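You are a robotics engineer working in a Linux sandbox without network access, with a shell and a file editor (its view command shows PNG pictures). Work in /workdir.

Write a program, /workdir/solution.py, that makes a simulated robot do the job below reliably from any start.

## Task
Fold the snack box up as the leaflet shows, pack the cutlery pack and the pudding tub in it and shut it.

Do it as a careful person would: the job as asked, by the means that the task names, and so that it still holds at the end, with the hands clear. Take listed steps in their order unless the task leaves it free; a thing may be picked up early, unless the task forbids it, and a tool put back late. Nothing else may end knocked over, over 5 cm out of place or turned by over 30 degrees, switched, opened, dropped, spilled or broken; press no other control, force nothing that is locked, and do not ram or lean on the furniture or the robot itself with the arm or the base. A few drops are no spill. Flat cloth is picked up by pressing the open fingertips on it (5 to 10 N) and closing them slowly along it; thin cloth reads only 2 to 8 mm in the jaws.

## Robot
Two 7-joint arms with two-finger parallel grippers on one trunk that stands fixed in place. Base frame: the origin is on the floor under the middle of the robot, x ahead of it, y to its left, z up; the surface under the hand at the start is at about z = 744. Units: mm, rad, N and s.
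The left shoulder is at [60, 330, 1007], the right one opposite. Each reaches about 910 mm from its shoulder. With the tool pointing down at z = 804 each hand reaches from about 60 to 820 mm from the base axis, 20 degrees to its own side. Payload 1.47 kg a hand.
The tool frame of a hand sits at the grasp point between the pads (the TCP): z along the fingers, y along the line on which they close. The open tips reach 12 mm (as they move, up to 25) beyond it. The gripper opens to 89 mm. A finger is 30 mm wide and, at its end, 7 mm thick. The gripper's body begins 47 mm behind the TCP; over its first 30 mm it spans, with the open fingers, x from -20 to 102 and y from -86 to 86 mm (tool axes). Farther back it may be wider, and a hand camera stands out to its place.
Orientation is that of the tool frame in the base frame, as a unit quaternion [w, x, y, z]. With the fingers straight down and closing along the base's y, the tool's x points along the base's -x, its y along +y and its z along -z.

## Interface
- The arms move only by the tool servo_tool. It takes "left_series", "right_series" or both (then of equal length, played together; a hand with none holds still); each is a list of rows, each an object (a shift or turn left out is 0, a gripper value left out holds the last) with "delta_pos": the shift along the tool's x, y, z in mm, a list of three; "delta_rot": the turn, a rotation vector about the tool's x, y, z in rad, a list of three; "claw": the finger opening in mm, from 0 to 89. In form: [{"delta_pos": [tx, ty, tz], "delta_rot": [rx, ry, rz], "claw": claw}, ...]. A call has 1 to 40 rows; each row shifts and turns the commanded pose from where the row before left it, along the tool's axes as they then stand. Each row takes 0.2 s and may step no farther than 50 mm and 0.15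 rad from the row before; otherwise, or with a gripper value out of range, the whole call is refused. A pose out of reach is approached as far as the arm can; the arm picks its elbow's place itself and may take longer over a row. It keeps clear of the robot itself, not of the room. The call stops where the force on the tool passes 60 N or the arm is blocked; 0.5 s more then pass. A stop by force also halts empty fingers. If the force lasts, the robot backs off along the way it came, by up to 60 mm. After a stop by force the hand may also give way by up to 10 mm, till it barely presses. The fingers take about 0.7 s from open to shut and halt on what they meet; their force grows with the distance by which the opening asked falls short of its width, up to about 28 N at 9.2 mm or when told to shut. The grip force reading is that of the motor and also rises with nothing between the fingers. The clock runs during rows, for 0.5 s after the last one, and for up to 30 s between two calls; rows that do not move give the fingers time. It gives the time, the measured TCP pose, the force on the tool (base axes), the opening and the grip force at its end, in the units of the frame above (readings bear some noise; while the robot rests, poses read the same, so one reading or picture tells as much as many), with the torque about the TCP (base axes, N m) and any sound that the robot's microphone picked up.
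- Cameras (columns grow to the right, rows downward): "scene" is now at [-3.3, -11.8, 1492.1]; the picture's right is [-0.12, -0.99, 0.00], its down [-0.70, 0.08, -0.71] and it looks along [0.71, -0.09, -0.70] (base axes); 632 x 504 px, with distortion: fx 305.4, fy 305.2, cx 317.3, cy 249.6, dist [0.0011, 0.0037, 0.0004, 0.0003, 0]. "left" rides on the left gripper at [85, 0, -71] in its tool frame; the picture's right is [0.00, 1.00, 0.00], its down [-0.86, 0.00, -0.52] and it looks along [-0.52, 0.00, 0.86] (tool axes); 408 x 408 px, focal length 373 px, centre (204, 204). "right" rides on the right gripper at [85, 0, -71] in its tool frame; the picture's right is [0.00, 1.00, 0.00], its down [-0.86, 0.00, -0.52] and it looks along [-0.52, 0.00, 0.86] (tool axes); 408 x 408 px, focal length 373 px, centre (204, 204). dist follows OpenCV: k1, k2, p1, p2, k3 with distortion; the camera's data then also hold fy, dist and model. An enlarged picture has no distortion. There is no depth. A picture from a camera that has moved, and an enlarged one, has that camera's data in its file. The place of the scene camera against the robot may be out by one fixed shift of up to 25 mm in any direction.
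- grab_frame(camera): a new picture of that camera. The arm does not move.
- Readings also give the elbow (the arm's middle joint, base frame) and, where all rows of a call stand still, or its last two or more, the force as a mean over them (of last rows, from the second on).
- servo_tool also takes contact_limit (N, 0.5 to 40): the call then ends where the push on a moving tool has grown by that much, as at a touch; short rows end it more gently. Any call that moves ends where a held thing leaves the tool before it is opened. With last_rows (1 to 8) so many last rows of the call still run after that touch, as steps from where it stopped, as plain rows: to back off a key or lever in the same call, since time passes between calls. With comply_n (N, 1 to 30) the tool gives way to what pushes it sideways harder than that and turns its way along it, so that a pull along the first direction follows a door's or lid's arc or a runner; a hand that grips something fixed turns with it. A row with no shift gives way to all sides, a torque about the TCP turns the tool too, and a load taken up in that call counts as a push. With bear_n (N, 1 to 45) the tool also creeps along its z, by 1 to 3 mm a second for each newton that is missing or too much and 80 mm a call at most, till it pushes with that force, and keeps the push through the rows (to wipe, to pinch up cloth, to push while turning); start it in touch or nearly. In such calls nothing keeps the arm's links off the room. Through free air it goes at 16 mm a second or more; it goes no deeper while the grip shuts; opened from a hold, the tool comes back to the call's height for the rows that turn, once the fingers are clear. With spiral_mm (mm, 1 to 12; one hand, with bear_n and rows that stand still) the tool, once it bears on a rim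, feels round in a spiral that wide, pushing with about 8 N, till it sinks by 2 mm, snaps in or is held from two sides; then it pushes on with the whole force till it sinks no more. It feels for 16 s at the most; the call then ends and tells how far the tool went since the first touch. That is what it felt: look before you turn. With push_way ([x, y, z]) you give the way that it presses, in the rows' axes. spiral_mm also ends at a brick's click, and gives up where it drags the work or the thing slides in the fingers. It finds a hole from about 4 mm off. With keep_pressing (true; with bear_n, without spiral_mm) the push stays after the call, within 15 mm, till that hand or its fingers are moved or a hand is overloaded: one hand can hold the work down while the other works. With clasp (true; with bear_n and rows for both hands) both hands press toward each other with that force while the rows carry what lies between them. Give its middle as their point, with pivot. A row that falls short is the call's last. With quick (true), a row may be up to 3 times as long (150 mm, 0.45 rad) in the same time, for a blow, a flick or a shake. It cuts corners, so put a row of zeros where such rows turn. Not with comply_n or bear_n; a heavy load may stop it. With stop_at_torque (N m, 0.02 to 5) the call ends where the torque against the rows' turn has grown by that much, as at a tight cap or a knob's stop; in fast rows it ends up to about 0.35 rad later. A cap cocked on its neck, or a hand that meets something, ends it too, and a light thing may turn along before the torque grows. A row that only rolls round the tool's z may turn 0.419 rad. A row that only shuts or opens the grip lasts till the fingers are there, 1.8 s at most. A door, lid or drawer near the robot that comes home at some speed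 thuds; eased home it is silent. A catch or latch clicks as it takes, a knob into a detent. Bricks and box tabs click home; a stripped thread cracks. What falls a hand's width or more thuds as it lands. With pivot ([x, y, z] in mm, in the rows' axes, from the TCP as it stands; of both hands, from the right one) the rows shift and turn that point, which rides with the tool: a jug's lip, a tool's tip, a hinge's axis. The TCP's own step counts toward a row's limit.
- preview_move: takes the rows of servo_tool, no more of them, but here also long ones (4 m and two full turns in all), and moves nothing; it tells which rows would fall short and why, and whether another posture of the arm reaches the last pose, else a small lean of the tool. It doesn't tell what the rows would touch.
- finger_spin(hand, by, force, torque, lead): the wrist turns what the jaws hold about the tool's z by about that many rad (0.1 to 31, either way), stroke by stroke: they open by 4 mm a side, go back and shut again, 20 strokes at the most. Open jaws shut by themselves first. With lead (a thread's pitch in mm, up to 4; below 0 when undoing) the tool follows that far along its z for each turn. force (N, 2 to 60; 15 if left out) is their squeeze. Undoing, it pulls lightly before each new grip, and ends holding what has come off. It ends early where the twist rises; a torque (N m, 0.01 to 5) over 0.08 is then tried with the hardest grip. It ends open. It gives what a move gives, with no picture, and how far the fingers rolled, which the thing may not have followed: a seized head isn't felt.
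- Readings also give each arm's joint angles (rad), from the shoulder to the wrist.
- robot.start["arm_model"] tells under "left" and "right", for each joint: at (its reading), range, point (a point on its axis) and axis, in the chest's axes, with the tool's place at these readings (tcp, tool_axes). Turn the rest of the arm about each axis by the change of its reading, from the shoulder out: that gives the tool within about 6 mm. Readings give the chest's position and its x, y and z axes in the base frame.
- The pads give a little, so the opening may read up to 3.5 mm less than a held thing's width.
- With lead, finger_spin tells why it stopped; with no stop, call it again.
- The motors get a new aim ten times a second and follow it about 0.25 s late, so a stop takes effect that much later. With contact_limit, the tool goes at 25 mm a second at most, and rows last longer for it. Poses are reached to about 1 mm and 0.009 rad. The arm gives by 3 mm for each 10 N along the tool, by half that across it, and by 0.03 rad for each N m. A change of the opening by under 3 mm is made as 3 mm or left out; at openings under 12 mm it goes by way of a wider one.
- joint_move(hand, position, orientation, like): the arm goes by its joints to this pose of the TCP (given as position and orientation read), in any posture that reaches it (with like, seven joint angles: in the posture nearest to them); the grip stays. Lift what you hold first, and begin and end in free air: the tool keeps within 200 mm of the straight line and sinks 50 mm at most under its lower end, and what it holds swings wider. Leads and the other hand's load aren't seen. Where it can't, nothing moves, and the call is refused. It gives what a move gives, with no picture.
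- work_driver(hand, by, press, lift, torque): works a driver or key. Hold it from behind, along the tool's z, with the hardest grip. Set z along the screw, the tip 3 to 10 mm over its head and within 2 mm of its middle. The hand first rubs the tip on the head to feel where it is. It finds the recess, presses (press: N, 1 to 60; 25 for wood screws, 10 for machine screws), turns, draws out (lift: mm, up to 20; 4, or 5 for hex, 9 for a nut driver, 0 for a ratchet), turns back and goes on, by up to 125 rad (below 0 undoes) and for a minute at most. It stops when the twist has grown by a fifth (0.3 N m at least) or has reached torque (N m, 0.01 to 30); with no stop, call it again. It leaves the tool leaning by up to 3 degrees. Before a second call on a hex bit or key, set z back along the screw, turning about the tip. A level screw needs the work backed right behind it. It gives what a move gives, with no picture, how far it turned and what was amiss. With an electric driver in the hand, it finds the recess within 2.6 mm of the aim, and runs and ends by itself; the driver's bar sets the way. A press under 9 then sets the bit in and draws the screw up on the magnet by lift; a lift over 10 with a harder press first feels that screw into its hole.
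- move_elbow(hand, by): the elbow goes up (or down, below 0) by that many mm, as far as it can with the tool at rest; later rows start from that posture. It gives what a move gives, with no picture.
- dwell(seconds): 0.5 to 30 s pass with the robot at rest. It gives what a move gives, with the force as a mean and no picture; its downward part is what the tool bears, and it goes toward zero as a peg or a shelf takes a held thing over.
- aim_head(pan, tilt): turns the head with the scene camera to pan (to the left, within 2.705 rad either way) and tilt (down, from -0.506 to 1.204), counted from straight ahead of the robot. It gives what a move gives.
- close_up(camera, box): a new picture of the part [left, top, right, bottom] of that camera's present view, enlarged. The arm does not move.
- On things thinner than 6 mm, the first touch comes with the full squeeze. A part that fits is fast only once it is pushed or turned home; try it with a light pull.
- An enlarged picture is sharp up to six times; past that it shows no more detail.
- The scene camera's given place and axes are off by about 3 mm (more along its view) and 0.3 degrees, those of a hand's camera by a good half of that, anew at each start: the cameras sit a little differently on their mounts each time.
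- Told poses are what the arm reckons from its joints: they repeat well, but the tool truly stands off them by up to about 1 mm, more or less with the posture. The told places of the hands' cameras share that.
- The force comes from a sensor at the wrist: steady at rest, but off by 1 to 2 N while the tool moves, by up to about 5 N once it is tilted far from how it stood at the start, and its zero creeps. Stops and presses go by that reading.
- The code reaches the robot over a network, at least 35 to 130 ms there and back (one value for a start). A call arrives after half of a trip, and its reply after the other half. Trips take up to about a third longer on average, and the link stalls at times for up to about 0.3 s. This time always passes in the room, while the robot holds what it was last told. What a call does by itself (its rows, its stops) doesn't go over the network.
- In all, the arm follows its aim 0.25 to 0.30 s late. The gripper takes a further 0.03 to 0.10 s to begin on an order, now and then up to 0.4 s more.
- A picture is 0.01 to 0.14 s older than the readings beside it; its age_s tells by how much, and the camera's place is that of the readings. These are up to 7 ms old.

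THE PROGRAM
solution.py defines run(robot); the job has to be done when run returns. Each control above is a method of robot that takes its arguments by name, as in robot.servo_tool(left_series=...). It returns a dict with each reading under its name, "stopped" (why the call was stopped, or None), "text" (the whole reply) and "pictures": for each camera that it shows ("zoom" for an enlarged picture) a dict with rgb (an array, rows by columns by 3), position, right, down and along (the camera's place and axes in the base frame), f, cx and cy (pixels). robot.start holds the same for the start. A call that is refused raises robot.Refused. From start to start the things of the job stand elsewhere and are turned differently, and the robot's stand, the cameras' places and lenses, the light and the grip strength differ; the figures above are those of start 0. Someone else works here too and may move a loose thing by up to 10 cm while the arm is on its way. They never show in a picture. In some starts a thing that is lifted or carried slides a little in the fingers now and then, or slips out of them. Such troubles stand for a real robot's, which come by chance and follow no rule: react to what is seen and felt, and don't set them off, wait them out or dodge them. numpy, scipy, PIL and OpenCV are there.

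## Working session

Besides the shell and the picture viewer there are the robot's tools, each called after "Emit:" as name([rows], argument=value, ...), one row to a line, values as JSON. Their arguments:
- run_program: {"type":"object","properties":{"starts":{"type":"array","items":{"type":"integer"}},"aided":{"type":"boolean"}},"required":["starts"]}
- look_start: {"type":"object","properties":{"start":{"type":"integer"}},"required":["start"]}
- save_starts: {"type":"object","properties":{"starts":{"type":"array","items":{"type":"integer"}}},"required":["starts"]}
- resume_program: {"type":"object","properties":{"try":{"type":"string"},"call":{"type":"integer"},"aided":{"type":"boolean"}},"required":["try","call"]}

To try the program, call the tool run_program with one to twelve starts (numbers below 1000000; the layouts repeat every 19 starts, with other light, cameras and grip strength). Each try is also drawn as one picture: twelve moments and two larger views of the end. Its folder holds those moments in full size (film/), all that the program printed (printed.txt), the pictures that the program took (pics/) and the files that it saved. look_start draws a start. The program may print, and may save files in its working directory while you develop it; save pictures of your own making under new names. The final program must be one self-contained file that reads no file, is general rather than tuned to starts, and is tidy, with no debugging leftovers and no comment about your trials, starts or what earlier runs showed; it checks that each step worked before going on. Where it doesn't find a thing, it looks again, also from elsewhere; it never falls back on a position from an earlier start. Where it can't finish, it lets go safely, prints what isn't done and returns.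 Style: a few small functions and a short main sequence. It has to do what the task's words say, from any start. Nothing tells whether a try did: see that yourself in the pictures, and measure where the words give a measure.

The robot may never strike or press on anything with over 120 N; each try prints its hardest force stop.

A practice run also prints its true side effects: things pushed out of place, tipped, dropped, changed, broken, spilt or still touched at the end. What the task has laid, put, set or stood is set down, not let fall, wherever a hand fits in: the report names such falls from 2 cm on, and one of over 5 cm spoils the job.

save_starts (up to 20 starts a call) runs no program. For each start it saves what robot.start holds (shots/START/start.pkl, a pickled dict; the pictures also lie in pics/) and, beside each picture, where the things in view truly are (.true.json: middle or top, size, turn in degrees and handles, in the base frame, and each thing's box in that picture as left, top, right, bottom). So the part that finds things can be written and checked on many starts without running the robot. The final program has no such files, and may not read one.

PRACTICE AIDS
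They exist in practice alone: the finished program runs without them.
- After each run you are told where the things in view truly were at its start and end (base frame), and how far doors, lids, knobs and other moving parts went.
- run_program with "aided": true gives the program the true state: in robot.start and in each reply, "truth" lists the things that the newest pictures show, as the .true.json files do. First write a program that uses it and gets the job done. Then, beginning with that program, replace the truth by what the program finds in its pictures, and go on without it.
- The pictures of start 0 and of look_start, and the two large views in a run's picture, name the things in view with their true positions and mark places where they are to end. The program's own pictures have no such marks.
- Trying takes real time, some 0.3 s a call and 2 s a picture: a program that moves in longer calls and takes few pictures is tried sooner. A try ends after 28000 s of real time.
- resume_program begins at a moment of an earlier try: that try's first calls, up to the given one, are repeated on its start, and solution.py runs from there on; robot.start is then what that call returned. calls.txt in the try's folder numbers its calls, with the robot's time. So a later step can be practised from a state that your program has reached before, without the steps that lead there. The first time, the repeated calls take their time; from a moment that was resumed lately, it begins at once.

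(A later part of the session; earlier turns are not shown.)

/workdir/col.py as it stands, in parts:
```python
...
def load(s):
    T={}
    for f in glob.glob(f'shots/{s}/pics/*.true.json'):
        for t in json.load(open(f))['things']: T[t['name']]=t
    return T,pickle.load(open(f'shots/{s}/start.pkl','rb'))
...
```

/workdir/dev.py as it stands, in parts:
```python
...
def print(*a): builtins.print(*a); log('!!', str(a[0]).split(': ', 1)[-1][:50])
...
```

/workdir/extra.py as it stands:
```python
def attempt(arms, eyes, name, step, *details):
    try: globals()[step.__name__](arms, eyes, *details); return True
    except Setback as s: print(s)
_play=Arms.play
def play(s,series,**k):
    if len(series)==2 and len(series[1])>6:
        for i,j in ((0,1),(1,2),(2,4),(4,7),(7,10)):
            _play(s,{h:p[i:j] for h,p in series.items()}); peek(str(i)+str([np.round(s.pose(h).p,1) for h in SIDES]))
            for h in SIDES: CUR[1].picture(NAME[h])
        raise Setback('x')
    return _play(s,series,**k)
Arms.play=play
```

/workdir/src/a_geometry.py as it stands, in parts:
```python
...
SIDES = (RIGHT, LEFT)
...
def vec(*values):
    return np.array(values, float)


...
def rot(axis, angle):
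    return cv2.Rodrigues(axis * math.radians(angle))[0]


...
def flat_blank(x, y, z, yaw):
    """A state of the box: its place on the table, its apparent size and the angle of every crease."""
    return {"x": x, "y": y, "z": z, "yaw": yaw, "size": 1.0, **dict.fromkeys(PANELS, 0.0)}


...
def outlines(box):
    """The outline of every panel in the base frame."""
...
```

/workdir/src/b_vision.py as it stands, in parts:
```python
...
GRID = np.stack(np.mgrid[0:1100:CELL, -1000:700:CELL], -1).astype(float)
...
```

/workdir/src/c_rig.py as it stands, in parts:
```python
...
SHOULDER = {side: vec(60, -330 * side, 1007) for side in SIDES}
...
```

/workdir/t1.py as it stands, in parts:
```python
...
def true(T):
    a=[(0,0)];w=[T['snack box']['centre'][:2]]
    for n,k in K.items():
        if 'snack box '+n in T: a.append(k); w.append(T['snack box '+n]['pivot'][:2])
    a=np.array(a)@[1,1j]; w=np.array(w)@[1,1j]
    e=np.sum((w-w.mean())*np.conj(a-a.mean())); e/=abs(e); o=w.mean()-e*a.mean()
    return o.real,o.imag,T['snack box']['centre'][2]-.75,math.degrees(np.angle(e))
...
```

```bash
cd /workdir && cat src/f_tray.py src/g_packing.py src/h_lid.py
```

```text
# ---------------------------------------------------------------- folding the tray

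def front_grip(lean):
    return turned(tip_at((42, -CREASE, 20), out=30), (0, -CREASE, 0), X, lean)


def take_front_wall(arms, side, lean):
    grip = front_grip(lean)
    arms.approach(side, shifted(grip, u=30, v=-10, z=130, claw=40), shifted(grip, z=60, claw=40))
    arms.move(side, shifted(grip, claw=40), step=15)
    require(0.8 < arms.grip(side, 0) < 5, "the front wall is not in the jaws")


def free_front_wall(arms, side):
    arms.grip(side, 26)
    arms.park(side, shifted(front_grip(3), z=55, claw=26), shifted(front_grip(3), u=30, v=-15, z=130, claw=26))


def tow(arms, eyes, places):
    """Slides the blank through the places by its standing front wall."""
    take_front_wall(arms, RIGHT, 6)
    grips = []
    for x, y, yaw in places:
        arms.frame = box_frame(flat_blank(x, y, eyes.box["z"], yaw))
        grips.append(arms.to_base(RIGHT, front_grip(6)))
    arms.move(RIGHT, *(arms.to_box(RIGHT, grip) for grip in grips), step=15, turn=4)
    free_front_wall(arms, RIGHT)


def at_front_wall(angle, radius, lean, past=0):
    """The side of the closed fingers against the front wall, with the tips reaching past that point."""
    point = 70, -CREASE - radius * cos(angle), radius * sin(angle)
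    return drawn_back(tip_at(point, 10, lean, camera=90, spot=(15, 0)), -past)


BASE_HOLD = tip_at((15, 40, CARD), out=35, front=-10, spot=(-15, 0))


def fold_front_wall(arms, eyes):
    """Lifts the front wall where it juts out over the table's edge, and bends it well past upright."""
    arms.press(RIGHT, BASE_HOLD, 14)
    start = at_front_wall(0, 70, 8, 22)
    path = [at_front_wall(*point) for point in (
        (0, 56.5, 8, 22), (10, 56.5, 9, 21), (22, 56, 10, 20), (35, 55, 12, 17), (55, 51, 15, 8),
        (80, 45, 18), (100, 45, 20), (120, 45, 22), (135, 45, 24), (149, 45, 25))]
    arms.approach(LEFT, shifted(start, u=40, z=110), shifted(start, z=40))
    arms.move(LEFT, start, *path, step=6)
    arms.wait(10)
    arms.move(LEFT, *path[:4:-1], at_front_wall(65, 45, 16), step=8)
    arms.park(LEFT, at_front_wall(70, 110, 12))
    arms.lift_off(RIGHT)
    require(eyes.look("front")["front"] > 40, "the front wall does not stand")
    eyes.settle(84, "front")


BACK_HOLD = tip_at((135, 92, CARD), out=48, front=-10, spot=(-15, 0))


def start_back_wall(arms, eyes):
    """Breaks the back crease by swinging the base up while the back wall is held down."""
    if eyes.look("base")["base"] < 15:
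        take_front_wall(arms, RIGHT, 6)
        arms.press(LEFT, BACK_HOLD, 9)
        swing = [turned(front_grip(6 + 0.4 * angle), (0, CREASE, 0), X, -angle) for angle in range(0, 81, 10)]
        arms.move(RIGHT, *swing, step=20)
        arms.wait(3)
        arms.move(RIGHT, *swing[:2:-1], step=20)
        arms.grip(RIGHT, 30)
        arms.park(RIGHT, drawn_back(swing[3], 80, claw=30))
        arms.lift_off(LEFT)
    require(eyes.look("base")["base"] > 15, "the back crease has sprung flat")


def behind_lid(angle, outward=0):
    """The closed fingers on the outside of the lid when the back wall stands at that angle."""
    angles, *columns = vec((50, 106, 55, 0, 120), (65, 100, 55, -10, 115), (80, 90, 52, -22, 108),
                           (95, 88, 50, -25, 102), (110, 88, 48, -20, 98), (122, 88, 46, -12, 96),
                           (140, 86, 45, 0, 96), (160, 84, 42, 8, 96)).T
    u, out, front, radius = (np.interp(angle, angles, column) for column in columns)
    return tip_at((u + outward, CREASE + radius * cos(angle), radius * sin(angle)), out, front)


def fold_back_wall(arms, eyes):
    arms.press(LEFT, turned(tip_at((204, 0, CARD), out=38, claw=60, spot=(-15, 0)), (204, 0, 0), Z, -35), 14)
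    eyes.settle(0, "base")
    arms.approach(RIGHT, shifted(behind_lid(9, 75), v=-20, z=90), behind_lid(9, 65))
    arms.move(RIGHT, *map(behind_lid, (9, 20, 35, 50, 65, 80, 95, 110, 122, 135, 150)), step=20)
    arms.wait(20)
    arms.move(RIGHT, *map(behind_lid, (135, 122, 110, 95)), step=20)
    arms.move(RIGHT, behind_lid(75), step=5, turn=2)
    arms.park(RIGHT, behind_lid(65), behind_lid(65, 110))
    arms.lift_off(LEFT)
    require(eyes.look("back")["back"] > 65, "the back wall does not stand")


def on_ear(end, angle):
    """A point on the front (end -1) or back (end +1) ear when that is turned in by the angle."""
    hinge = vec(EAR_CREASE, end * (CREASE + 33 * cos(82)), 33 * sin(82))
    return hinge + 42 * (cos(angle) * X + sin(angle) * vec(0, -end * sin(82), cos(82)))


def turn_ears_in(arms, side):
    back = [tip_at(on_ear(1, angle), out, front, camera, spot=(15, 0)) for angle, out, front, camera in (
        (-35, 60, 0, 205), (5, 60, 3, 205), (30, 56, 10, 205), (70, 45, 22, 200),
        (110, 40, 25, 190), (135, 38, 26, 183), (160, 38, 27, 180))]
    front = [tip_at(on_ear(-1, angle), 38, spot=(15, 0)) for angle in (-50, 10, 40, 70, 100, 125, 149)]
    for path, ways_in in ((back, [(90, -20, 50), (35, 0, 10)]), (front, [(20, 0, 55), (0, 0, 10)])):
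        arms.approach(side, *(shifted(path[0], *way) for way in ways_in))
        arms.move(side, *path, step=15)
        arms.wait(10)
        arms.move(side, *path[5:2:-1], shifted(path[3], u=30, z=55), step=15)


def at_side_wall(angle, out, radius=107):
    return tip_at((SIDE_CREASE + radius * cos(angle), -18, radius * sin(angle)), out, 20, 90)


def raise_side(arms, eyes, side):
    """Turns the ears in and breaks the side crease, while the other hand tips this side off the table."""
    take_front_wall(arms, -side, 8)
    level, edge, tilt = arms.frame, vec(152 if eyes.box["outer", -side] < 20 else 101, 0, 0), 15
    arms.move(-side, turned(front_grip(8), edge, Y, tilt), step=10, turn=3)
    Q = rot(Y, -side * tilt)
    arms.frame = level[0] + level[1] @ (Q @ edge - edge) * side, level[1] @ Q
    turn_ears_in(arms, side)
    under = at_side_wall(-14, 58, 114)
    arms.move(side, shifted(under, u=50, z=90), shifted(under, u=45, z=20), shifted(under, u=40), under, step=25)
    path = [at_side_wall(*point) for point in ((5, 54), (20, 50), (35, 48), (50, 48), (65, 48), (83, 48))]
    arms.move(side, *path, step=15)
    arms.wait(10)
    arms.move(side, path[4], at_side_wall(40, 50), shifted(at_side_wall(35, 50), u=55, z=40), step=20)
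    arms.frame = level
    arms.park(side)
    arms.move(-side, front_grip(8), front_grip(3), step=10, turn=3)
    free_front_wall(arms, -side)
    eyes.settle(90, ("front ear", side))
    box = eyes.look(("outer", side), ("back ear", side))
    require(box["outer", side] > 30 and box["back ear", side] > 60, "the ears or the side wall sprang back")
    eyes.settle(90, ("back ear", side))


def straighten_back_wall(arms, eyes):
    """Nudges the back wall upright again, so that its ears lie below the side wall's top."""
    sagged = min(eyes.box["back"] - 22, 50)
    arms.approach(RIGHT, shifted(behind_lid(sagged, 110), z=50), behind_lid(sagged, 80))
    arms.move(RIGHT, *map(behind_lid, (sagged, 50, 65, 80, 86)), step=12)
    arms.wait(5)
    arms.move(RIGHT, behind_lid(75), step=4, turn=2)
    arms.park(RIGHT, behind_lid(62), behind_lid(62, 110))
    require(eyes.glance()["back"] > 77, "the back wall leans back")


PIN = turned(tip_at((96, -5, WALL + CARD), front=20, camera=0, spot=(-15, 0)), (96, -5, 0), Z, 25)


def roll_side(arms, eyes, side):
    """Rolls the side panel over the ears with the inner finger, then presses its tabs home."""
    def inner_finger(u, z, claw):
        return tip_at((u, -18, z), 0, 20, 90, claw, (0, -claw / 2))

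    clicks = arms.clicks
    take_front_wall(arms, -side, 3)
    if side == RIGHT:
        straighten_back_wall(arms, eyes)
    start = at_side_wall(33, 25)
    arms.approach(side, shifted(start, u=50, z=90), shifted(start, u=35))
    arms.move(side, start, at_side_wall(50, 18), at_side_wall(65, 5), at_side_wall(72, 0), step=20)
    arms.move(side, *(inner_finger(u, z, 45) for u, z in ((133, 100), (110, 104), (85, 103), (68, 90), (60, 72))), step=12)
    zero = arms.force(side)
    for point in ((60, 62, 45), (60, 50, 45), (63, 35, 41), (68, 22, 36), (79, 20, 24), (90, 20, 13)):
        arms.move(side, inner_finger(*point), step=3)
        require((arms.force(side) - zero)[2] < 12, "the inner wall is caught")
    shut = tip_at((98.4, -18, 19), 0, 20, 90)
    arms.move(side, shut, step=1)
    arms.grip(side, 0)
    arms.grip(side, 30)
    arms.move(side, drawn_back(shut, 90, claw=30), step=15)
    arms.move(side, shifted(PIN, u=60, v=-50, z=90))
    arms.press(side, turned(shifted(PIN, u=-9), (96, 0, WALL), Y, -4), 28, done=lambda: arms.clicks > clicks)
    arms.lift_off(side)
    free_front_wall(arms, -side)
    require(arms.clicks > clicks, "the tabs did not click")
    eyes.settle(90, "front", "back", ("outer", side), ("top", side), ("inner", side))
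    eyes.look()


# ---------------------------------------------------------------- packing

Thing = namedtuple("Thing", "name mark mark_size mark_gaps height width berth way_in way_out")
PACK = Thing("cutlery pack", blue_lettering, (8, 121), 16, 17, 32, berth=((0, -11, 10), 0),
             way_in=((-15, 85), (0, 60), (0, 0)), way_out=((0, 60), (-15, 110)))
TUB = Thing("pudding tub", orange_lid, (55, 55), 2, 36, 54, berth=((0, -4, 14), -90),
            way_in=((-20, 80), (-13, 60), (-13, 2), (3, 2), (0, 0)), way_out=((-13, 50), (-43, 120)))
BOARD = 8


def search_table(arms, eyes, thing):
    """Goes over the table in enlarged pictures, a second time with the hands elsewhere."""
    for retreat in (shifted(PARK, u=30, v=-170, z=50), shifted(PARK, u=-100, v=-120, z=100)):
        for side in SIDES:
            arms.move(side, retreat)
        for u, v in itertools.product((-350, -550, -150, 300), (130, -70, 330)):
            found = eyes.spot(thing, arms.frame[0] + arms.frame[1] @ vec(u, v, 0), 190, BOARD + thing.height)
            if found:
                return found
    raise Setback(f"the {thing.name} is not in view")


def grip_on(arms, side, thing, top, direction):
    """The pose that grips a thing low down and across its width, and how far the hand leans along the thing."""
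    to_shoulder = (SHOULDER[side] - top)[:2]
    lean, skew = lean_to_reach(np.linalg.norm(to_shoulder)), wrap(direction - bearing(to_shoulder), 180)
    pitch, roll, point = lean * cos(skew), lean * sin(skew), top - 11.5 * Z
    if thing is TUB:
        pitch, roll, point, skew = 28, 0, top - vec(4, 0, 24), 0
    pose = turned(tip_at(point, pitch, roll, claw=thing.width), top, Z, bearing(to_shoulder) + skew)
    return arms.to_box(side, pose), pitch


def beside_box(pose):
    return shifted(pose, u=max(0, 290 - pose.p[0]))


def pick_up(arms, eyes, thing):
    found = search_table(arms, eyes, thing)
    side = RIGHT if (found[0] - arms.frame[0]) @ arms.frame[1][:, 0] > 0 else LEFT
    grip, pitch = grip_on(arms, side, thing, *found)
    wide = thing.width + 32
    arms.park(side)
    arms.approach(side, beside_box(shifted(grip, z=170, claw=wide)), shifted(grip, z=170, claw=wide))
    found = find_mark(eyes.picture(NAME[side]), eyes.palette, thing, found[0][2])
    require(found, f"the {thing.name} is not under the hand")
    grip, pitch = grip_on(arms, side, thing, *found)
    arms.approach(side, shifted(grip, z=thing.height + 8, claw=wide))
    require(not arms.feel_way(side, shifted(grip, claw=wide)), f"a finger landed on the {thing.name}")
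    require(abs(arms.grip(side, thing.width - 4.5) - thing.width) < 3, f"the {thing.name} is not in the jaws")
    return side, grip, pitch


def place_in_box(arms, eyes, thing):
    """Where a thing lies in the tray (u, v), or None."""
    found = eyes.spot(thing, arms.frame[0], 130, CARD + thing.height)
    if found:
        u, v, _ = (found[0] - arms.frame[0]) @ arms.frame[1]
        if abs(u) < 85 and abs(v) < 52:
            return u, v
    return None


def pack(arms, eyes, thing):
    if place_in_box(arms, eyes, thing):
        return
    side, grip, pitch = pick_up(arms, eyes, thing)
    point, heading = thing.berth
    berth = turned(tip_at(point, pitch, claw=thing.width), point, Z, heading)
    tight, free = thing.width - 4.5, thing.width * 1.27
    way_in = [shifted(berth, v=v, z=z, claw=tight) for v, z in thing.way_in]
    lifted = shifted(grip, z=45, claw=tight)
    arms.move(side, lifted, step=15)
    arms.move(side, beside_box(lifted), shifted(way_in[0], u=270, v=-30, z=-10), shifted(way_in[0], u=200, v=-20), way_in[0], step=25)
    arms.feel_way(side, *way_in[1:])
    require(abs(arms.pose(side).claw - thing.width) < 3, f"the {thing.name} slipped out")
    require(arms.pose(side).p[2] < berth.p[2] + 8, f"the {thing.name} is caught on the way in")
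    arms.grip(side, free)
    way_out = [shifted(berth, v=v, z=z, claw=free) for v, z in thing.way_out]
    arms.move(side, *way_out, shifted(way_out[-1], u=270, v=-20), step=25)
    for side in SIDES:
        arms.park(side)
    eyes.look()
    require(place_in_box(arms, eyes, thing), f"the {thing.name} is not seen in the box")


def make_room(arms, eyes):
    """Pushes the cutlery pack to the back wall, so that the tub fits in front of it."""
    path = [tip_at((0, v, 12), front=lean) for v, lean in ((-39, 0), (-10, 0), (14, 11))]
    arms.approach(RIGHT, shifted(path[0], u=200, z=130), shifted(path[0], z=110), shifted(path[0], z=60))
    require(not arms.feel_way(RIGHT, path[0]), "there is no gap in front of the cutlery pack")
    arms.feel_way(RIGHT, *path[1:])
    arms.park(RIGHT, path[1], shifted(path[1], z=110), shifted(path[0], u=200, z=130))
    eyes.look()
    place = place_in_box(arms, eyes, PACK)
    require(place and place[1] > 28, "the cutlery pack is not at the back")


# ---------------------------------------------------------------- the lid

LID_V = 61


def fold_flap(arms, eyes):
    """Breaks the flap's crease only so far that its spring will still hold the lid shut."""
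    take_front_wall(arms, LEFT, 3)
    grip = tip_at((66, LID_V + 1, 208), out=76, camera=0)
    roll = [turned(grip, (0, LID_V + 1, WALL + LID), X, angle) for angle in range(0, 111, 10)]
    arms.approach(RIGHT, drawn_back(grip, 110, claw=60), drawn_back(grip, 50, claw=60))
    arms.move(RIGHT, shifted(grip, claw=60), step=20)
    require(0.8 < arms.grip(RIGHT, 0) < 5, "the flap is not in the jaws")
    arms.move(RIGHT, *roll)
    arms.wait(4)
    arms.move(RIGHT, *roll[:5:-1])
    arms.grip(RIGHT, 20)
    arms.park(RIGHT, drawn_back(roll[6], 120, claw=20))
    free_front_wall(arms, LEFT)
    require(eyes.look("flap")["flap"] > 35, "the flap is not folded")


def fold_wing(arms, eyes, side):
    """Sweeps the wing round with one finger while the other stays behind the lid."""
    def front_finger(u, ahead):
        claw = max(0, ahead + 3)
        return tip_at((u, LID_V - ahead + claw / 2, 128), out=60, claw=claw, spot=(15, 0))

    take_front_wall(arms, -side, 3)
    path = [front_finger(*point) for point in (
        (137, -22), (137, 4), (130, 22), (112, 33), (94, 38), (78, 37), (67, 30), (60, 20), (59, 11))]
    arms.approach(side, shifted(path[0], u=70, z=40), shifted(path[0], u=30, z=10))
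    arms.move(side, *path, step=7)
    arms.wait(10)
    arms.move(side, *path[7:3:-1], step=6)
    arms.park(side, shifted(path[4], u=80, z=35))
    free_front_wall(arms, -side)
    require(eyes.look(("wing", side))["wing", side] > 75, "the wing is not folded in")


def on_lid(lid, radius):
    return vec(-20, CREASE, WALL + 0.5) + rot(X, lid) @ vec(0, CARD / 2, radius)


def astride(lid, flap, along, lean, slack=0):
    """The open jaws with the front fingertip on the flap and the rear one on the lid."""
    tip, across, normal = on_lid(lid, LID + 0.7) + along * rot(X, lid + flap) @ Z, rot(X, lean) @ Y, rot(X, lid) @ Y
    claw = (on_lid(lid, 0) - tip) @ normal / (across @ normal) + slack
    return tip_at(tip + claw / 2 * across, 22, lean, 0, claw, (15, 0))


def shut_lid(arms, eyes):
    def rear_finger(lid, lean=0):
        return tip_at(on_lid(lid, 80) - 32 * rot(X, lean) @ Y, 22, lean, 0, 64, (15, 0))

    arms.press(LEFT, PIN, 14)
    start = astride(0, min(eyes.box["flap"], 55), 36, 0, 24)
    arms.approach(RIGHT, shifted(start, u=170, z=70), shifted(start, z=60), shifted(start, z=35))
    arms.move(RIGHT, start, astride(0, 62, 41, 0, 20), astride(4, 85, 43, 0, 14), astride(20, 98, 41, 3, 10), astride(35, 108, 40, 8, 3),
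              astride(45, 112, 40, 12), astride(56, 115, 38, 18), step=6)
    zero = arms.force(RIGHT)
    for pose in astride(63, 115, 36, 20), astride(69, 113, 33, 20), rear_finger(72, 12), rear_finger(80, 5), rear_finger(87):
        arms.move(RIGHT, pose, step=4)
        require((arms.force(RIGHT) - zero)[2] < 7, "the lid is caught")
    arms.move(RIGHT, rear_finger(95), step=2)
    arms.wait(15)
    arms.move(RIGHT, rear_finger(84), step=1.5)
    arms.park(RIGHT, shifted(rear_finger(84), u=40, z=110))
    arms.lift_off(LEFT)
    eyes.box["flap"] = 90
    require(eyes.look("lid")["lid"] > 82, "the lid is not shut")
```

```bash
cd /workdir && cat dev.py lg.sh sub.py ld.py t4.py mont.py kin.py; ls runs | tail -30
```

```text
# ================= DEV
import pickle, base64, traceback, sys, builtins
_L = open('log.txt', 'w')
def log(*a): _L.write(' '.join(map(str, a)) + '\n'); _L.flush()
def print(*a): builtins.print(*a); log('!!', str(a[0]).split(': ', 1)[-1][:50])
TN = {'front wall': 'front', 'back wall': 'back', 'lid': 'lid', 'tuck flap': 'flap'}
for _s in SIDES:
    for _a, _b in (('outer wall', 'outer'), ('wall top', 'top'), ('inner wall', 'inner'), ('front ear', 'front ear'), ('back ear', 'back ear'), ('lid wing', 'wing')):
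        TN[NAME[_s] + ' ' + _a] = (_b, _s)
def short(k): return k if isinstance(k, str) else NAME[k[1]][0].upper() + ''.join(w[0] for w in k[0].split())
class Spy:
    def __init__(s, r, n=0): s.r = r; s.start = r.start; s.Refused = r.Refused; s.n = n; s.T = {}; s.t = 0
    def __getattr__(s, name):
        def f(**k):
            s.n += 1; s.z = s.__dict__.get('z', 0) + (name == 'close_up'); o = getattr(s.r, name)(**k); s.t = o.get('t', s.t)
            if 'truth' in o: s.T = {t['name'].replace('snack box ', ''): t for t in o['truth']}
            if o.get('stopped') and 'contact_limit' not in k: log('  stop#%d' % s.n, where(), o['stopped'][:90], *([np.round(o['left_joint angles'], 1), np.round(o['left_elbow'])] if 'left hand): the arm' in o['stopped'] else []))
            if o.get('heard'): log('  heard#%d' % s.n, where(), o['heard'])
            return o
        return f
def where():
    f = sys._getframe(2)
    while f.f_code.co_name in vars(Arms): f = f.f_back
    return f'{f.f_code.co_name}+{f.f_lineno - f.f_code.co_firstlineno}'
def true_place(T):
    K = {'front wall': (0, -58.5), 'back wall': (0, 58.5), 'left outer wall': (-100.85, 0), 'right outer wall': (100.85, 0)}
    b = T['snack box']; a = [(0, 0)]; w = [b['centre'][:2]]
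    for n, k in K.items():
        if n in T:
            u = (vec(*T[n]['pivot']) - b['centre']) @ rot(Z, b['yaw'])
            a.append((abs(k[0]) * np.sign(u[0]), k[1])); w.append(T[n]['pivot'][:2])
    if len(a) < 2: return vec(*b['centre'][:2], b['yaw'])
    a = np.array(a) @ [1, 1j]; w = np.array(w) @ [1, 1j]
    e = np.sum((w - w.mean()) * np.conj(a - a.mean())); e /= abs(e); o = w.mean() - e * a.mean()
    return vec(o.real, o.imag, math.degrees(np.angle(e)))
def report(e):
    T = e.robot.T
    if T and e.box['inner', LEFT] > 80 and 'tuck flap' not in T: e.close_up(outlines(e.box)['flap']); T = e.robot.T = {**T, **e.robot.T}
    o = '  box %.0f %.0f %.1f' % tuple(place_of(e.box))
    if 'snack box' in T: o += ' err %.1f %.1f %.1f z%.1f' % (*wrap(place_of(e.box) - true_place(T)), e.box['z'] + .75 - T['snack box']['centre'][2])
    for n, k in TN.items():
        t = T.get(n, {}).get('now')
        if k in e.loose or (t is not None and abs(t - e.box[k]) > 4): o += ' %s=%.0f' % (short(k), e.box[k]) + ('/%.0f' % t if t is not None else '')
    log(o)
_look = Eyes.look
LOOKS = []
def look(s, *a, **k):
    b = dict(s.box); r = _look(s, *a, **k); report(s)
    LOOKS.append((s.robot.z, b, a, list(s.loose), dict(s.bias), s.robot.T)); pickle.dump(LOOKS, open('looks.pkl', 'wb')); return r
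Eyes.look = look
_drag = drag
def drag(arms, eyes, places): log('  drag to', places[-1], choose_notches(eyes, places).astype(int).tolist()); _drag(arms, eyes, places)
_pib = place_in_box
def place_in_box(a, e, t):
    r = _pib(a, e, t); T = e.robot.T.get(t.name)
    if r or T: log('  in box', r and np.round(r), T and np.round((T['centre'] - a.frame[0]) @ a.frame[1]), T and round(wrap(T['yaw'] - e.box['yaw'], 180)))
    return r
SAID = {}
def peek(tag='', pic=False):
    a, e = CUR
    if pic: e.close_up(box_frame(e.box)[0] + 170 * vec(X, Y, -X * .7, -Y, Z))
    o = '   ' + str(tag)
    for s in SIDES: o += ' %s F%s' % (NAME[s][0], ','.join('%.1f' % x for x in a.force(s)))
    for n, k in TN.items():
        t = e.robot.T.get(n, {}).get('now')
        if t is not None and abs(t - SAID.get(k, 0)) > 1.9: SAID[k] = t; o += ' %s=%.0f' % (short(k), t)
    log(o)
_call = Arms.call; VERBOSE = (); PICS = ()
def call(s, tool, **k):
    r = _call(s, tool, **k); w = where()
    if tool == 'joint_move' and 'J' in VERBOSE: log('  J', k['hand'], np.round(k['like'], 1), np.round(s.readings[k['hand'] + '_joint angles'], 1), s.readings[k['hand'] + '_elbow'])
    if w.split('+')[0] in VERBOSE or w in VERBOSE:
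        o = '#%d +%s' % (s.robot.n, w.split('+')[1])
        for h in SIDES:
            if NAME[h] + '_series' in k:
                p = s.pose(h); o += ' %s@%s' % (NAME[h][0], ','.join('%.1f' % x for x in p.p + p.R[:, 2] * (math.sqrt(55 ** 2 - (p.claw / 2 - 9) ** 2) - 29.8)))
        if 'E' in VERBOSE: o += ' E%s J%s' % (np.round(s.reading(LEFT, 'elbow')), np.round(s.reading(LEFT, 'joint angles'), 1))
        peek(o, w in PICS)
    return r
Arms.call = call
RESUME = None; UNTIL = 99
def run(robot):
    global CUR
    first = 0; spy = Spy(robot); arms = Arms(spy, AHEAD); eyes = Eyes(spy, arms); CUR = arms, eyes
    def plain(o): return {k: (type(v).__name__, vars(v)) if isinstance(v, (View, Palette)) else v for k, v in vars(o).items() if k not in ('robot', 'arms')}
    if RESUME:
        import zlib
        first, spy.n, arms.frame, d = pickle.loads(zlib.decompress(base64.b64decode(RESUME)))
        for k, v in d.items():
            if k in ('scene', 'palette'): o = object.__new__(globals()[v[0]]); vars(o).update(v[1]); v = o
            setattr(eyes, k, v)
        if 'size' in eyes.bias:
            q = eyes.biased(eyes.box, 1); eyes.bias.update(zip('xyz', eyes.scene.position + (box_frame(q)[0] - eyes.scene.position) / q['size'] - box_frame(eyes.box)[0])); del eyes.bias['size']
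    for i, step in list(enumerate(STEPS))[first:UNTIL + 1]:
        log('#%d t=%.0f [%d] %s' % (spy.n, spy.t, i, step[0]))
        if i:
            import zlib
            d = plain(eyes); d['scene'] = ('View', {**d['scene'][1], 'rgb': np.zeros(eyes.scene.rgb.shape, np.uint8)})
            d['depth'] = d['depth'].round(); d['room'] = d['room'].round()
            open('state%d.txt' % i, 'wb').write(base64.b64encode(zlib.compress(pickle.dumps((i, spy.n, arms.frame, d)))))
        try: ok = attempt(arms, eyes, *step)
        except Exception: log(traceback.format_exc()[-500:]); return
        if step[1] in (feel_table, slide_blank): report(eyes); log('  bias', {k: round(float(v), 1) for k, v in eyes.bias.items()})
        if not ok: log('GAVE UP'); return
    log('END #%d t=%.0f' % (spy.n, spy.t))
N=${1:-$(ls runs | tail -1 | cut -d_ -f1)}; for d in runs/${N}_*; do echo "== $d"; cut -c1-${W:-170} $d/log.txt; done
def sub(f,a,b):
    import glob; f=glob.glob(f'src/{f}_*.py')[0] if len(f)==1 else f
    s=open(f).read(); assert s.count(a)==1,(s.count(a),a); open(f,'w').write(s.replace(a,b))
def redef(f,name,text):
    import glob,re; f=glob.glob(f'src/{f}_*.py')[0] if len(f)==1 else f
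    s=open(f).read(); m=re.search(r'^( *)def %s\(.*\n((\1 .*|)\n)*'%name,s,re.M); old=m.group().rstrip('\n')
    open(f,'w').write(s.replace(old,text.strip('\n')))
import glob,json
from PIL import Image
exec(''.join(open(f).read() for f in sorted(glob.glob('src/[a-y]_*.py'))))
def pic(f):
    d=json.load(open(f[:-4]+'.json')); d['rgb']=np.array(Image.open(f).convert('RGB')); return d
from ld import *
from col import load
import time,pickle
def eyes(s):
    st=load(s+19)[1]
    class R:
        def grab_frame(self,camera): return {'pictures':{'scene':pic(sorted(glob.glob('runs/054_start49/pics/*scene.png'))[1])}} if s==11 else st
    class Ar:
        def upper_arm(_,k):
            c=vec(*itertools.product((-100,100),repeat=3))
            if s==11: return np.vstack([SHOULDER[k]+c,SHOULDER[k]+(-50,0,290)+c])
            return np.vstack([SHOULDER[k]+c,st[NAME[k]+'_elbow']+c,st[NAME[k]+'_position']+c*.7+50*Z,st[NAME[k]+'_position']+c*.7+250*Z])
    e=Eyes(R(),Ar()); e.survey(744); return e
if __name__=='__main__':
  M=[];G={}
  for s in range(19):
    e=eyes(s)
    places = vec(*itertools.product(range(280, 641, 5), range(-460, 21, 15), range(-120, -69, 5))); c=at_edge(e,places); g=places[c.argmin()]
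    r=route(e,place_of(e.box),g); G[s]=(r,e.room,e.depth)
    print(s,place_of(e.box).round(),g,'%.0f clash %.0f start clash %.0f'%(c.min(),clash(e,g[None])[0],clash(e,r[:1])[0]))
    im=np.zeros((*e.room.shape,3),np.uint8); im[e.depth>0]=(40,90,40); im[e.room<0]=200
    for p,col in((r[0],(0,150,255)),(g,(255,255,0))):
        z=(spots(RIM,p[None])[0]+1000j)/5; im[z.real.astype(int),z.imag.astype(int)]=col
    im=im[30:210,40:300][::-1,::-1].copy(); cv2.putText(im,str(s),(3,15),0,.5,(255,255,255)); M.append(im)
  M.append(M[0]*0); cv2.imwrite('m.png',np.vstack([np.hstack(M[i:i+5]) for i in range(0,20,5)])); pickle.dump(G,open('routes.pkl','wb'))
import sys,glob
from PIL import Image, ImageDraw
def mont(files,out,cols=3,w=None):
    ims=[Image.open(f).convert('RGB') for f in files]
    if w: ims=[i.resize((w,int(i.height*w/i.width))) for i in ims]
    W=max(i.width for i in ims);H=max(i.height for i in ims)
    M=Image.new('RGB',(W*min(cols,len(ims)),H*((len(ims)+cols-1)//cols)))
    for k,i in enumerate(ims):
        ImageDraw.Draw(i).text((2,2),files[k].split('/')[-1],fill=(255,255,0))
        M.paste(i,(W*(k%cols),H*(k//cols)))
    M.save(out)
if __name__=='__main__':
    mont(sys.argv[3:],'m.png',int(sys.argv[1]),int(sys.argv[2]) or None)
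JP=A((60,0,0),(60,0,0),(60,0,293),(112.5,0,293),(35,0,635.5),(35,0,635.5),(-40.9,0,732.5),(-40.9,0,882.3))
LO=A(-3.054,-2.025,-3.054,-.052,-3.054,-1.658,-3.054); HI=A(3.054,2.059,3.054,3.159,3.054,3.107,3.054)
def fk(s,q):
    R=np.eye(3); p=JP[0]+A(0,-330*s,1007); pts=[]; axes=[]
    for i in range(7):
        c,n=math.cos(q[i]),math.sin(q[i]); pts.append(p)
        if i%2: axes.append(R[:,1]); R=R@A((c,0,n),(0,1,0),(-n,0,c))
        else: axes.append(s*R[:,2]); R=R@A((c,-s*n,0),(s*n,c,0),(0,0,1))
        p=p+R@(JP[i+1]-JP[i])
    axes=np.array(axes); pts=np.array(pts)
    return p,R*A(-1,-1,1),np.vstack([np.cross(axes,p-pts).T/300,axes.T]),pts
def err6(p,R,g):
    return np.r_[(g[0]-p)/300,Rot.from_matrix(g[1]@R.T).as_rotvec()]
def ik(s,g):
    d=g[0]-247*g[1][:,2]-A(60,-330*s,0); az=math.atan2(d[1],d[0]); h='right' if s>0 else 'left'
    q=A(s*az,.5,0,1.9,0,.75,s*(az-split(g[1],h)[2])); q0=q.copy()
    for i in range(80):
        p,R,J,_=fk(s,q); e=err6(p,R,g); Ji=J.T@np.linalg.inv(J@J.T+1e-3*np.eye(6))
        pull=A(q0[0]-q[0],0,-q[2],0,-q[4],0,0)*(.15 if i<70 else 0)
        dq=Ji@e+pull-Ji@J@pull; q=np.clip(q+dq*min(1,.25/np.abs(dq).max()),LO,HI)
    return q,np.linalg.norm(e)*300
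def repose(b,s,pose):
    g=W(b,s,pose); q,e=ik(s,g); x,y,z,w=Rot.from_matrix(g[1]).as_quat()
    r=b.note(b.r.joint_move(hand=HAND[s],position=g[0].tolist(),orientation=[w,x,y,z],like=q.tolist())); b.cmd[HAND[s]]=g[:2]
    print('repose',q.round(2),round(e,1),r[HAND[s]+'_joint angles'],r['stopped'])
053_start38
053_start44
053_start49
054_start48
054_start49
054_start50
055_start48
056_start48
056_start50
057_start48
057_start49
057_start50
058_start48
058_start50
058_start54
059_start48
060_start48
061_start54
062_start0
062_start13
062_start16
062_start6
063_start16
064_start10
065_start13
066_start13
067_start11
067_start13
067_start7
068_start7
```

View /workdir/start0/pics/000_scene.png

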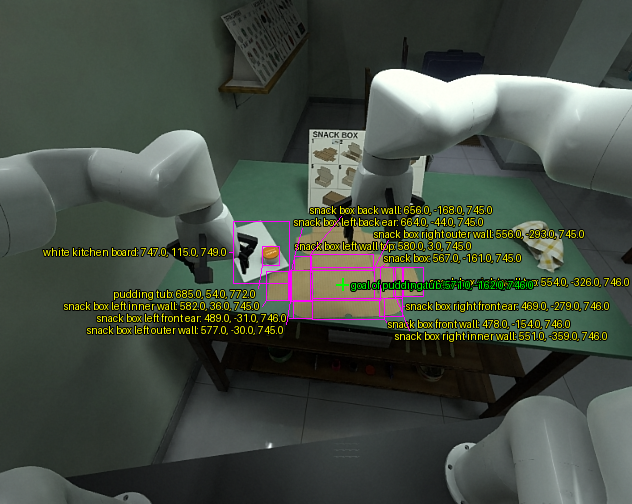

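```bash
cd /workdir && rm extra.py; python3 t4.py
```

```text
0 [ 585. -166.  -94.] [ 515. -175. -100.] 1 clash 0 start clash 49
1 [ 443. -175.  -68.] [ 390. -160. -100.] 1 clash 0 start clash 0
2 [ 518. -140.  -66.] [ 450. -175.  -95.] 1 clash 0 start clash 0
3 [ 546. -228. -104.] [ 455. -175. -100.] 1 clash 0 start clash 38
4 [ 522. -179.  -95.] [ 445. -175. -100.] 1 clash 0 start clash 3
5 [ 556. -386. -106.] [ 555. -175. -100.] 1 clash 0 start clash 0
6 [438. -84. -77.] [ 385. -265.  -85.] 5 clash 0 start clash 42
7 [ 564. -283.  -85.] [ 460. -250. -100.] 2 clash 0 start clash 42
8 [ 558.  -75. -114.] [ 510. -175.  -90.] 2 clash 1 start clash 0
9 [ 448. -168.  -31.] [ 375. -415.  -90.] 7 clash 0 start clash 0
10 [ 491. -200.  -92.] [ 390. -160. -100.] 1 clash 0 start clash 9
11 [ 323. -572.  -83.] [ 325. -400. -110.] 8 clash 0 start clash 21
12 [ 630. -156. -179.] [ 510. -175. -100.] 1 clash 0 start clash 0
13 [ 571. -302. -168.] [ 420. -250. -100.] 2 clash 0 start clash 0
14 [ 606. -212.  -66.] [ 495. -175.  -85.] 3 clash 0 start clash 0
15 [581. -69. -82.] [ 560. -190.  -85.] 3 clash 0 start clash 0
16 [ 624. -350.  -42.] [ 535. -235. -100.] 2 clash 0 start clash 45
17 [ 614. -291. -127.] [ 545. -205. -100.] 1 clash 0 start clash 0
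18 [ 562. -188. -101.] [ 495. -190. -100.] 1 clash 0 start clash 37
```

View /workdir/m.png

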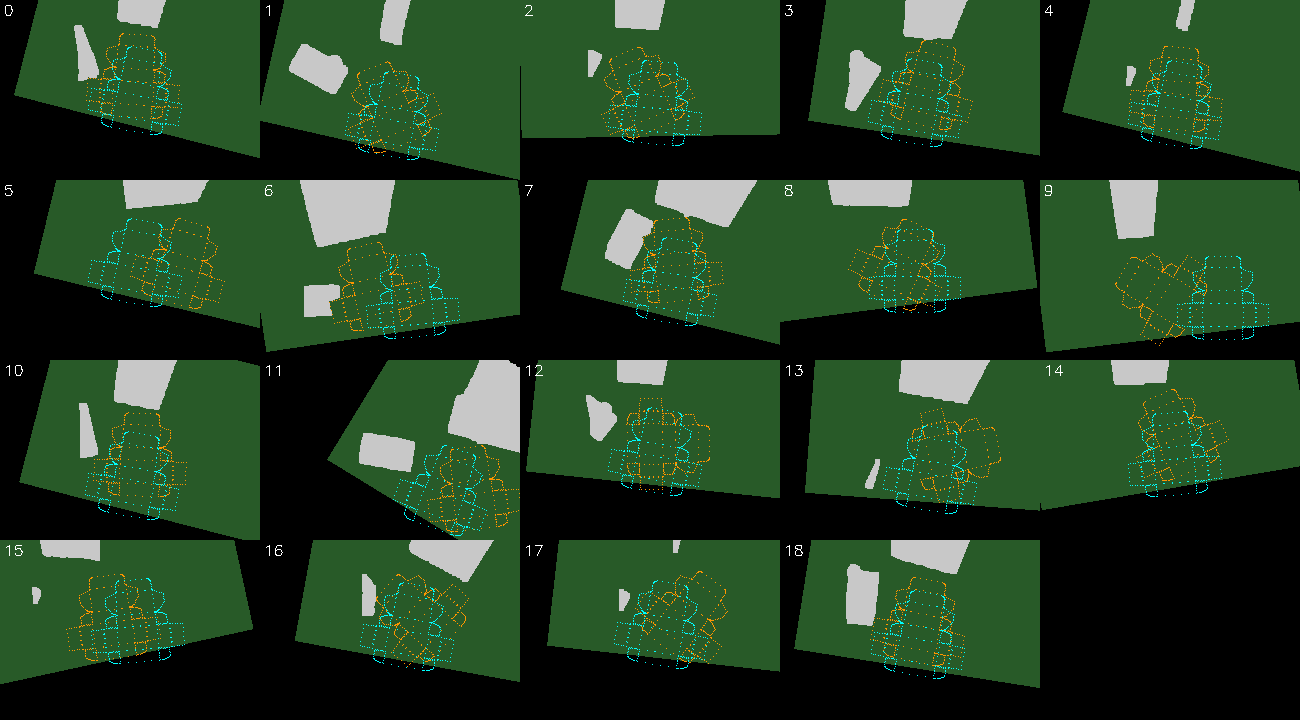

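```bash
cd /workdir && cat col.py lay.py | head -50; ls shots | tr '\n' ' '; ls shots/7 shots/7/pics; python3 -c "
import json,glob
for f in glob.glob('shots/7/pics/*scene.true.json'):
    d=json.load(open(f)); 
    for t in (d if isinstance(d,list) else d['things']):
        if 'wall' not in t['name'] and 'ear' not in t['name']: print(t)
"
```

```text
import json,glob,pickle,numpy as np,cv2
def load(s):
    T={}
    for f in glob.glob(f'shots/{s}/pics/*.true.json'):
        for t in json.load(open(f))['things']: T[t['name']]=t
    return T,pickle.load(open(f'shots/{s}/start.pkl','rb'))
if __name__=='__main__':
  M=[]
  for s in range(38):
    T,st=load(s); c=st['pictures']['scene']
    if s in(0,24,28): print({k:(np.round(v,3).tolist() if k not in('rgb','model') else getattr(v,'shape',v)) for k,v in c.items()})
    im=cv2.GaussianBlur(c['rgb'].astype(np.float32),(0,0),1)+4
    H,W=im.shape[:2]; y,x=np.mgrid[:H,:W]
    d=np.array(c['along'])+((x-c['cx'])/c['f'])[...,None]*c['right']+((y-c['cy'])/c['f'])[...,None]*c['down']
    P=c['position']+d*((743-c['position'][2])/d[...,2:]); m=np.linalg.norm(P[...,:2]-T['snack box']['centre'][:2]-np.array([100,0]),axis=2)<450
    m&=im.sum(2)>90
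    a=np.log(im[...,0]/im[...,1])[m]; b=np.log(im[...,2]/im[...,1])[m]
    h=np.histogram2d(-b,a,bins=150,range=[[-.5,1.3],[-.9,.9]])[0]; t=np.zeros((150,150,3),np.uint8)
    for k in range(3): t[...,k]=np.clip(np.histogram2d(-b,a,bins=150,range=[[-.5,1.3],[-.9,.9]],weights=(im[...,k]/im.max(2))[m])[0]/(h+1e-6)*np.minimum(1,np.log1p(h)/5)*255,0,255)
    t[42,::4]=90; t[::4,75]=90; t[0]=t[:,0]=128; cv2.putText(t,str(s),(3,145),0,.4,(255,255,255)); M.append(t)
  M+=[M[0]*0]*2
  cv2.imwrite('m.png',np.vstack([np.hstack(M[i:i+10]) for i in range(0,40,10)])[...,::-1])
  print([ (round(load(s)[1]['pictures']['scene']['f']),round(load(s)[1]['pictures']['scene'].get('dist',[0])[0],3)) for s in range(38)], [round(load(s)[1]['pictures']['left']['f']) for s in range(10)])
from t1 import *
import pickle
L=[]
for s in range(19):
    T,st=load(s+19); T0=load(s)[0]; t=true(T); t=(*t[:3],T['snack box']['yaw'])
    v=View(st['pictures']['scene']); reg=v.cover([vec((400,-700,743),(850,-700,743),(850,200,743),(400,200,743))])>0
    pal=Palette(v,reg); E=pal.evidence(v); b=climb(lambda b:overlap(b,v,E),flat_blank(*t),dict(x=8,y=8,yaw=2))
    v.position-=vec(b['x']-t[0],b['y']-t[1],0)
    m=cv2.morphologyEx((v.from_above(E,t[2])<-.6).astype(np.uint8),cv2.MORPH_OPEN,np.ones((5,5)))
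    n,lab,stt,_=cv2.connectedComponentsWithStats(m); m=(stt[lab,4]>800)&(lab>0)
    h=cv2.convexHull(GRID[m>0].astype(np.float32))[:,0]; h=cv2.approxPolyDP(h,8,True)[:,0]
    best=None
    for a,c in zip(h,np.roll(h,1,0)):
        if min(a[1],c[1])<-200<max(a[1],c[1]):
            x=a[0]+(c[0]-a[0])*(-200-a[1])/(c[1]-a[1])
            if not best or x<best[0]: best=(float(x),bearing((c-a)*np.sign(a[1]-c[1])))
    pk,tb=(vec(*T[n]['centre']) for n in('cutlery pack','pudding tub')); Rk=rot(Z,T['cutlery pack']['yaw']); d=np.sign((tb-pk)@Rk)
    bd=T.get('white kitchen board') or T0.get('white kitchen board') or dict(centre=(pk+Rk@(d*vec(35,41,0))).round(),yaw=T['cutlery pack']['yaw']+90)
    L.append((best,bd['centre'],bd['yaw'],T['pudding tub']['centre'],t)); print(s,np.round(best),end='; ')
pickle.dump(L,open('lay.pkl','wb'))
0 1 10 11 12 13 14 15 16 17 18 19 2 20 21 22 23 24 25 26 27 28 29 3 30 31 32 33 34 35 36 37 4 5 6 7 8 9 shots/7:
pics
start.pkl

shots/7/pics:
000_left.json
000_left.png
000_left.true.json
000_right.json
000_right.png
000_right.true.json
000_scene.json
000_scene.png
000_scene.true.json
{'name': 'snack box', 'centre': [558.0, -281.0, 737.0], 'size': [201.0, 117.0, 2.0], 'yaw': -85.0, 'tilt': 0, 'foot_top_z': [736.0, 738.0], 'box': [261, 266, 321, 309]}
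{'name': 'cutlery pack', 'centre': [785.0, -23.0, 753.0], 'size': [165.0, 32.0, 17.0], 'yaw': 151.0, 'tilt': 1, 'foot_top_z': [744.0, 762.0], 'box': [202, 256, 218, 279]}
{'name': 'snack box inside', 'top': [562.0, -280.0, 738.0], 'size': [162.0, 91.0], 'yaw': -85.0}
{'name': 'pudding tub', 'centre': [649.0, -35.0, 763.0], 'size': [56.0, 56.0, 36.0], 'yaw': 62.0, 'tilt': 1, 'foot_top_z': [745.0, 782.0], 'box': [211, 283, 228, 300]}
{'name': 'white kitchen board', 'centre': [735.0, -42.0, 741.0], 'size': [150.0, 260.0, 8.0], 'yaw': 62.0, 'tilt': 1, 'foot_top_z': [736.0, 746.0], 'box': [188, 256, 241, 309]}
```

```bash
cd /workdir && cat > t9.py <<'E'
from ld import *
from col import load
import pickle
L=pickle.load(open('lay.pkl','rb')); G=pickle.load(open('routes.pkl','rb'))
M=[]
for s in range(19):
    T=load(s)[0]; T2=load(s+19)[0]
    b=T['snack box']; box=flat_blank(*b['centre'],b['yaw'])
    r,room,depth=G[s]
    im=np.zeros((*room.shape,3),np.uint8); im[depth>0]=(40,90,40); im=cv2.resize(im,None,fx=2,fy=2)
    def px(p): return np.round((np.array(p)[:,:2]-GRID[0,0])[:,::-1]/2.5).astype(np.int32)
    for o in outlines(box).values(): cv2.fillPoly(im,[px(o)],(60,130,180))
    c,yaw=L[s][1:3]; R=rot(Z,yaw); bd=vec(*c)+vec((75,130,0),(75,-130,0),(-75,-130,0),(-75,130,0))@R.T
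    cv2.polylines(im,[px(bd)],1,(255,255,255))
    for n,col in(('cutlery pack',(255,100,0)),('pudding tub',(0,100,255))):
        t=T.get(n) or T2.get(n); R=rot(Z,t['yaw']); q=vec(*t['centre'])+vec((1,1,0),(1,-1,0),(-1,-1,0),(-1,1,0))*t['size']/2@R.T; cv2.polylines(im,[px(q)],1,col)
    for o in outlines(flat_blank(*r[-1][:2],0,r[-1][2])).values(): cv2.polylines(im,[px(o)],1,(255,255,0))
    for k in SIDES: cv2.circle(im,tuple(map(int,px([SHOULDER[k]+100*X])[0])),5,(0,0,255))
    print(s,[(n[:5],(T.get(n) or T2.get(n) or {}).get('tilt')) for n in ('white kitchen board','cutlery pack','pudding tub')],[n for n in {**T,**T2} if 'snack' not in n and n[:3] not in('whi','cut','pud')], np.round(vec(*T2['snack box']['centre'])-b['centre']),T2['snack box']['yaw']-b['yaw'])
    im=im[60:400,60:540][::-1,::-1].copy(); cv2.putText(im,str(s),(3,25),0,.9,(255,255,255)); M.append(cv2.resize(im,None,fx=.75,fy=.75,interpolation=cv2.INTER_AREA))
M.append(M[0]*0); cv2.imwrite('m.png',np.vstack([np.hstack(M[i:i+5]) for i in range(0,20,5)]))
E
python3 t9.py
```

```text
0 [('white', 0), ('cutle', 0), ('puddi', 0)] [] [0. 0. 0.] 0.0
1 [('white', None), ('cutle', 0), ('puddi', 0)] [] [0. 0. 0.] 0.0
2 [('white', 0), ('cutle', 0), ('puddi', 0)] [] [0. 0. 0.] 0.0
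3 [('white', 0), ('cutle', 0), ('puddi', 0)] [] [0. 0. 0.] 0.0
4 [('white', 0), ('cutle', 0), ('puddi', 0)] [] [0. 0. 0.] 0.0
5 [('white', None), ('cutle', 0), ('puddi', 0)] [] [0. 0. 0.] 0.0
6 [('white', 1), ('cutle', 1), ('puddi', 1)] [] [0. 0. 0.] 0.0
7 [('white', 1), ('cutle', 1), ('puddi', 1)] [] [0. 0. 0.] 0.0
8 [('white', 0), ('cutle', 0), ('puddi', 0)] [] [0. 0. 0.] 0.0
9 [('white', 0), ('cutle', 0), ('puddi', 0)] [] [0. 0. 0.] 0.0
10 [('white', None), ('cutle', 0), ('puddi', 0)] [] [0. 0. 0.] 0.0
11 [('white', 0), ('cutle', 0), ('puddi', 0)] [] [0. 0. 0.] 0.0
12 [('white', None), ('cutle', 0), ('puddi', 0)] [] [0. 0. 0.] 0.0
13 [('white', 0), ('cutle', 0), ('puddi', 0)] [] [0. 0. 0.] 0.0
14 [('white', 0), ('cutle', 0), ('puddi', 0)] [] [0. 0. 0.] 0.0
15 [('white', 0), ('cutle', 0), ('puddi', 0)] [] [0. 0. 0.] 0.0
16 [('white', None), ('cutle', 0), ('puddi', 0)] [] [0. 0. 0.] 0.0
17 [('white', 0), ('cutle', 0), ('puddi', 0)] [] [0. 0. 0.] 0.0
18 [('white', 1), ('cutle', 1), ('puddi', 1)] [] [0. 0. 0.] 0.0
```

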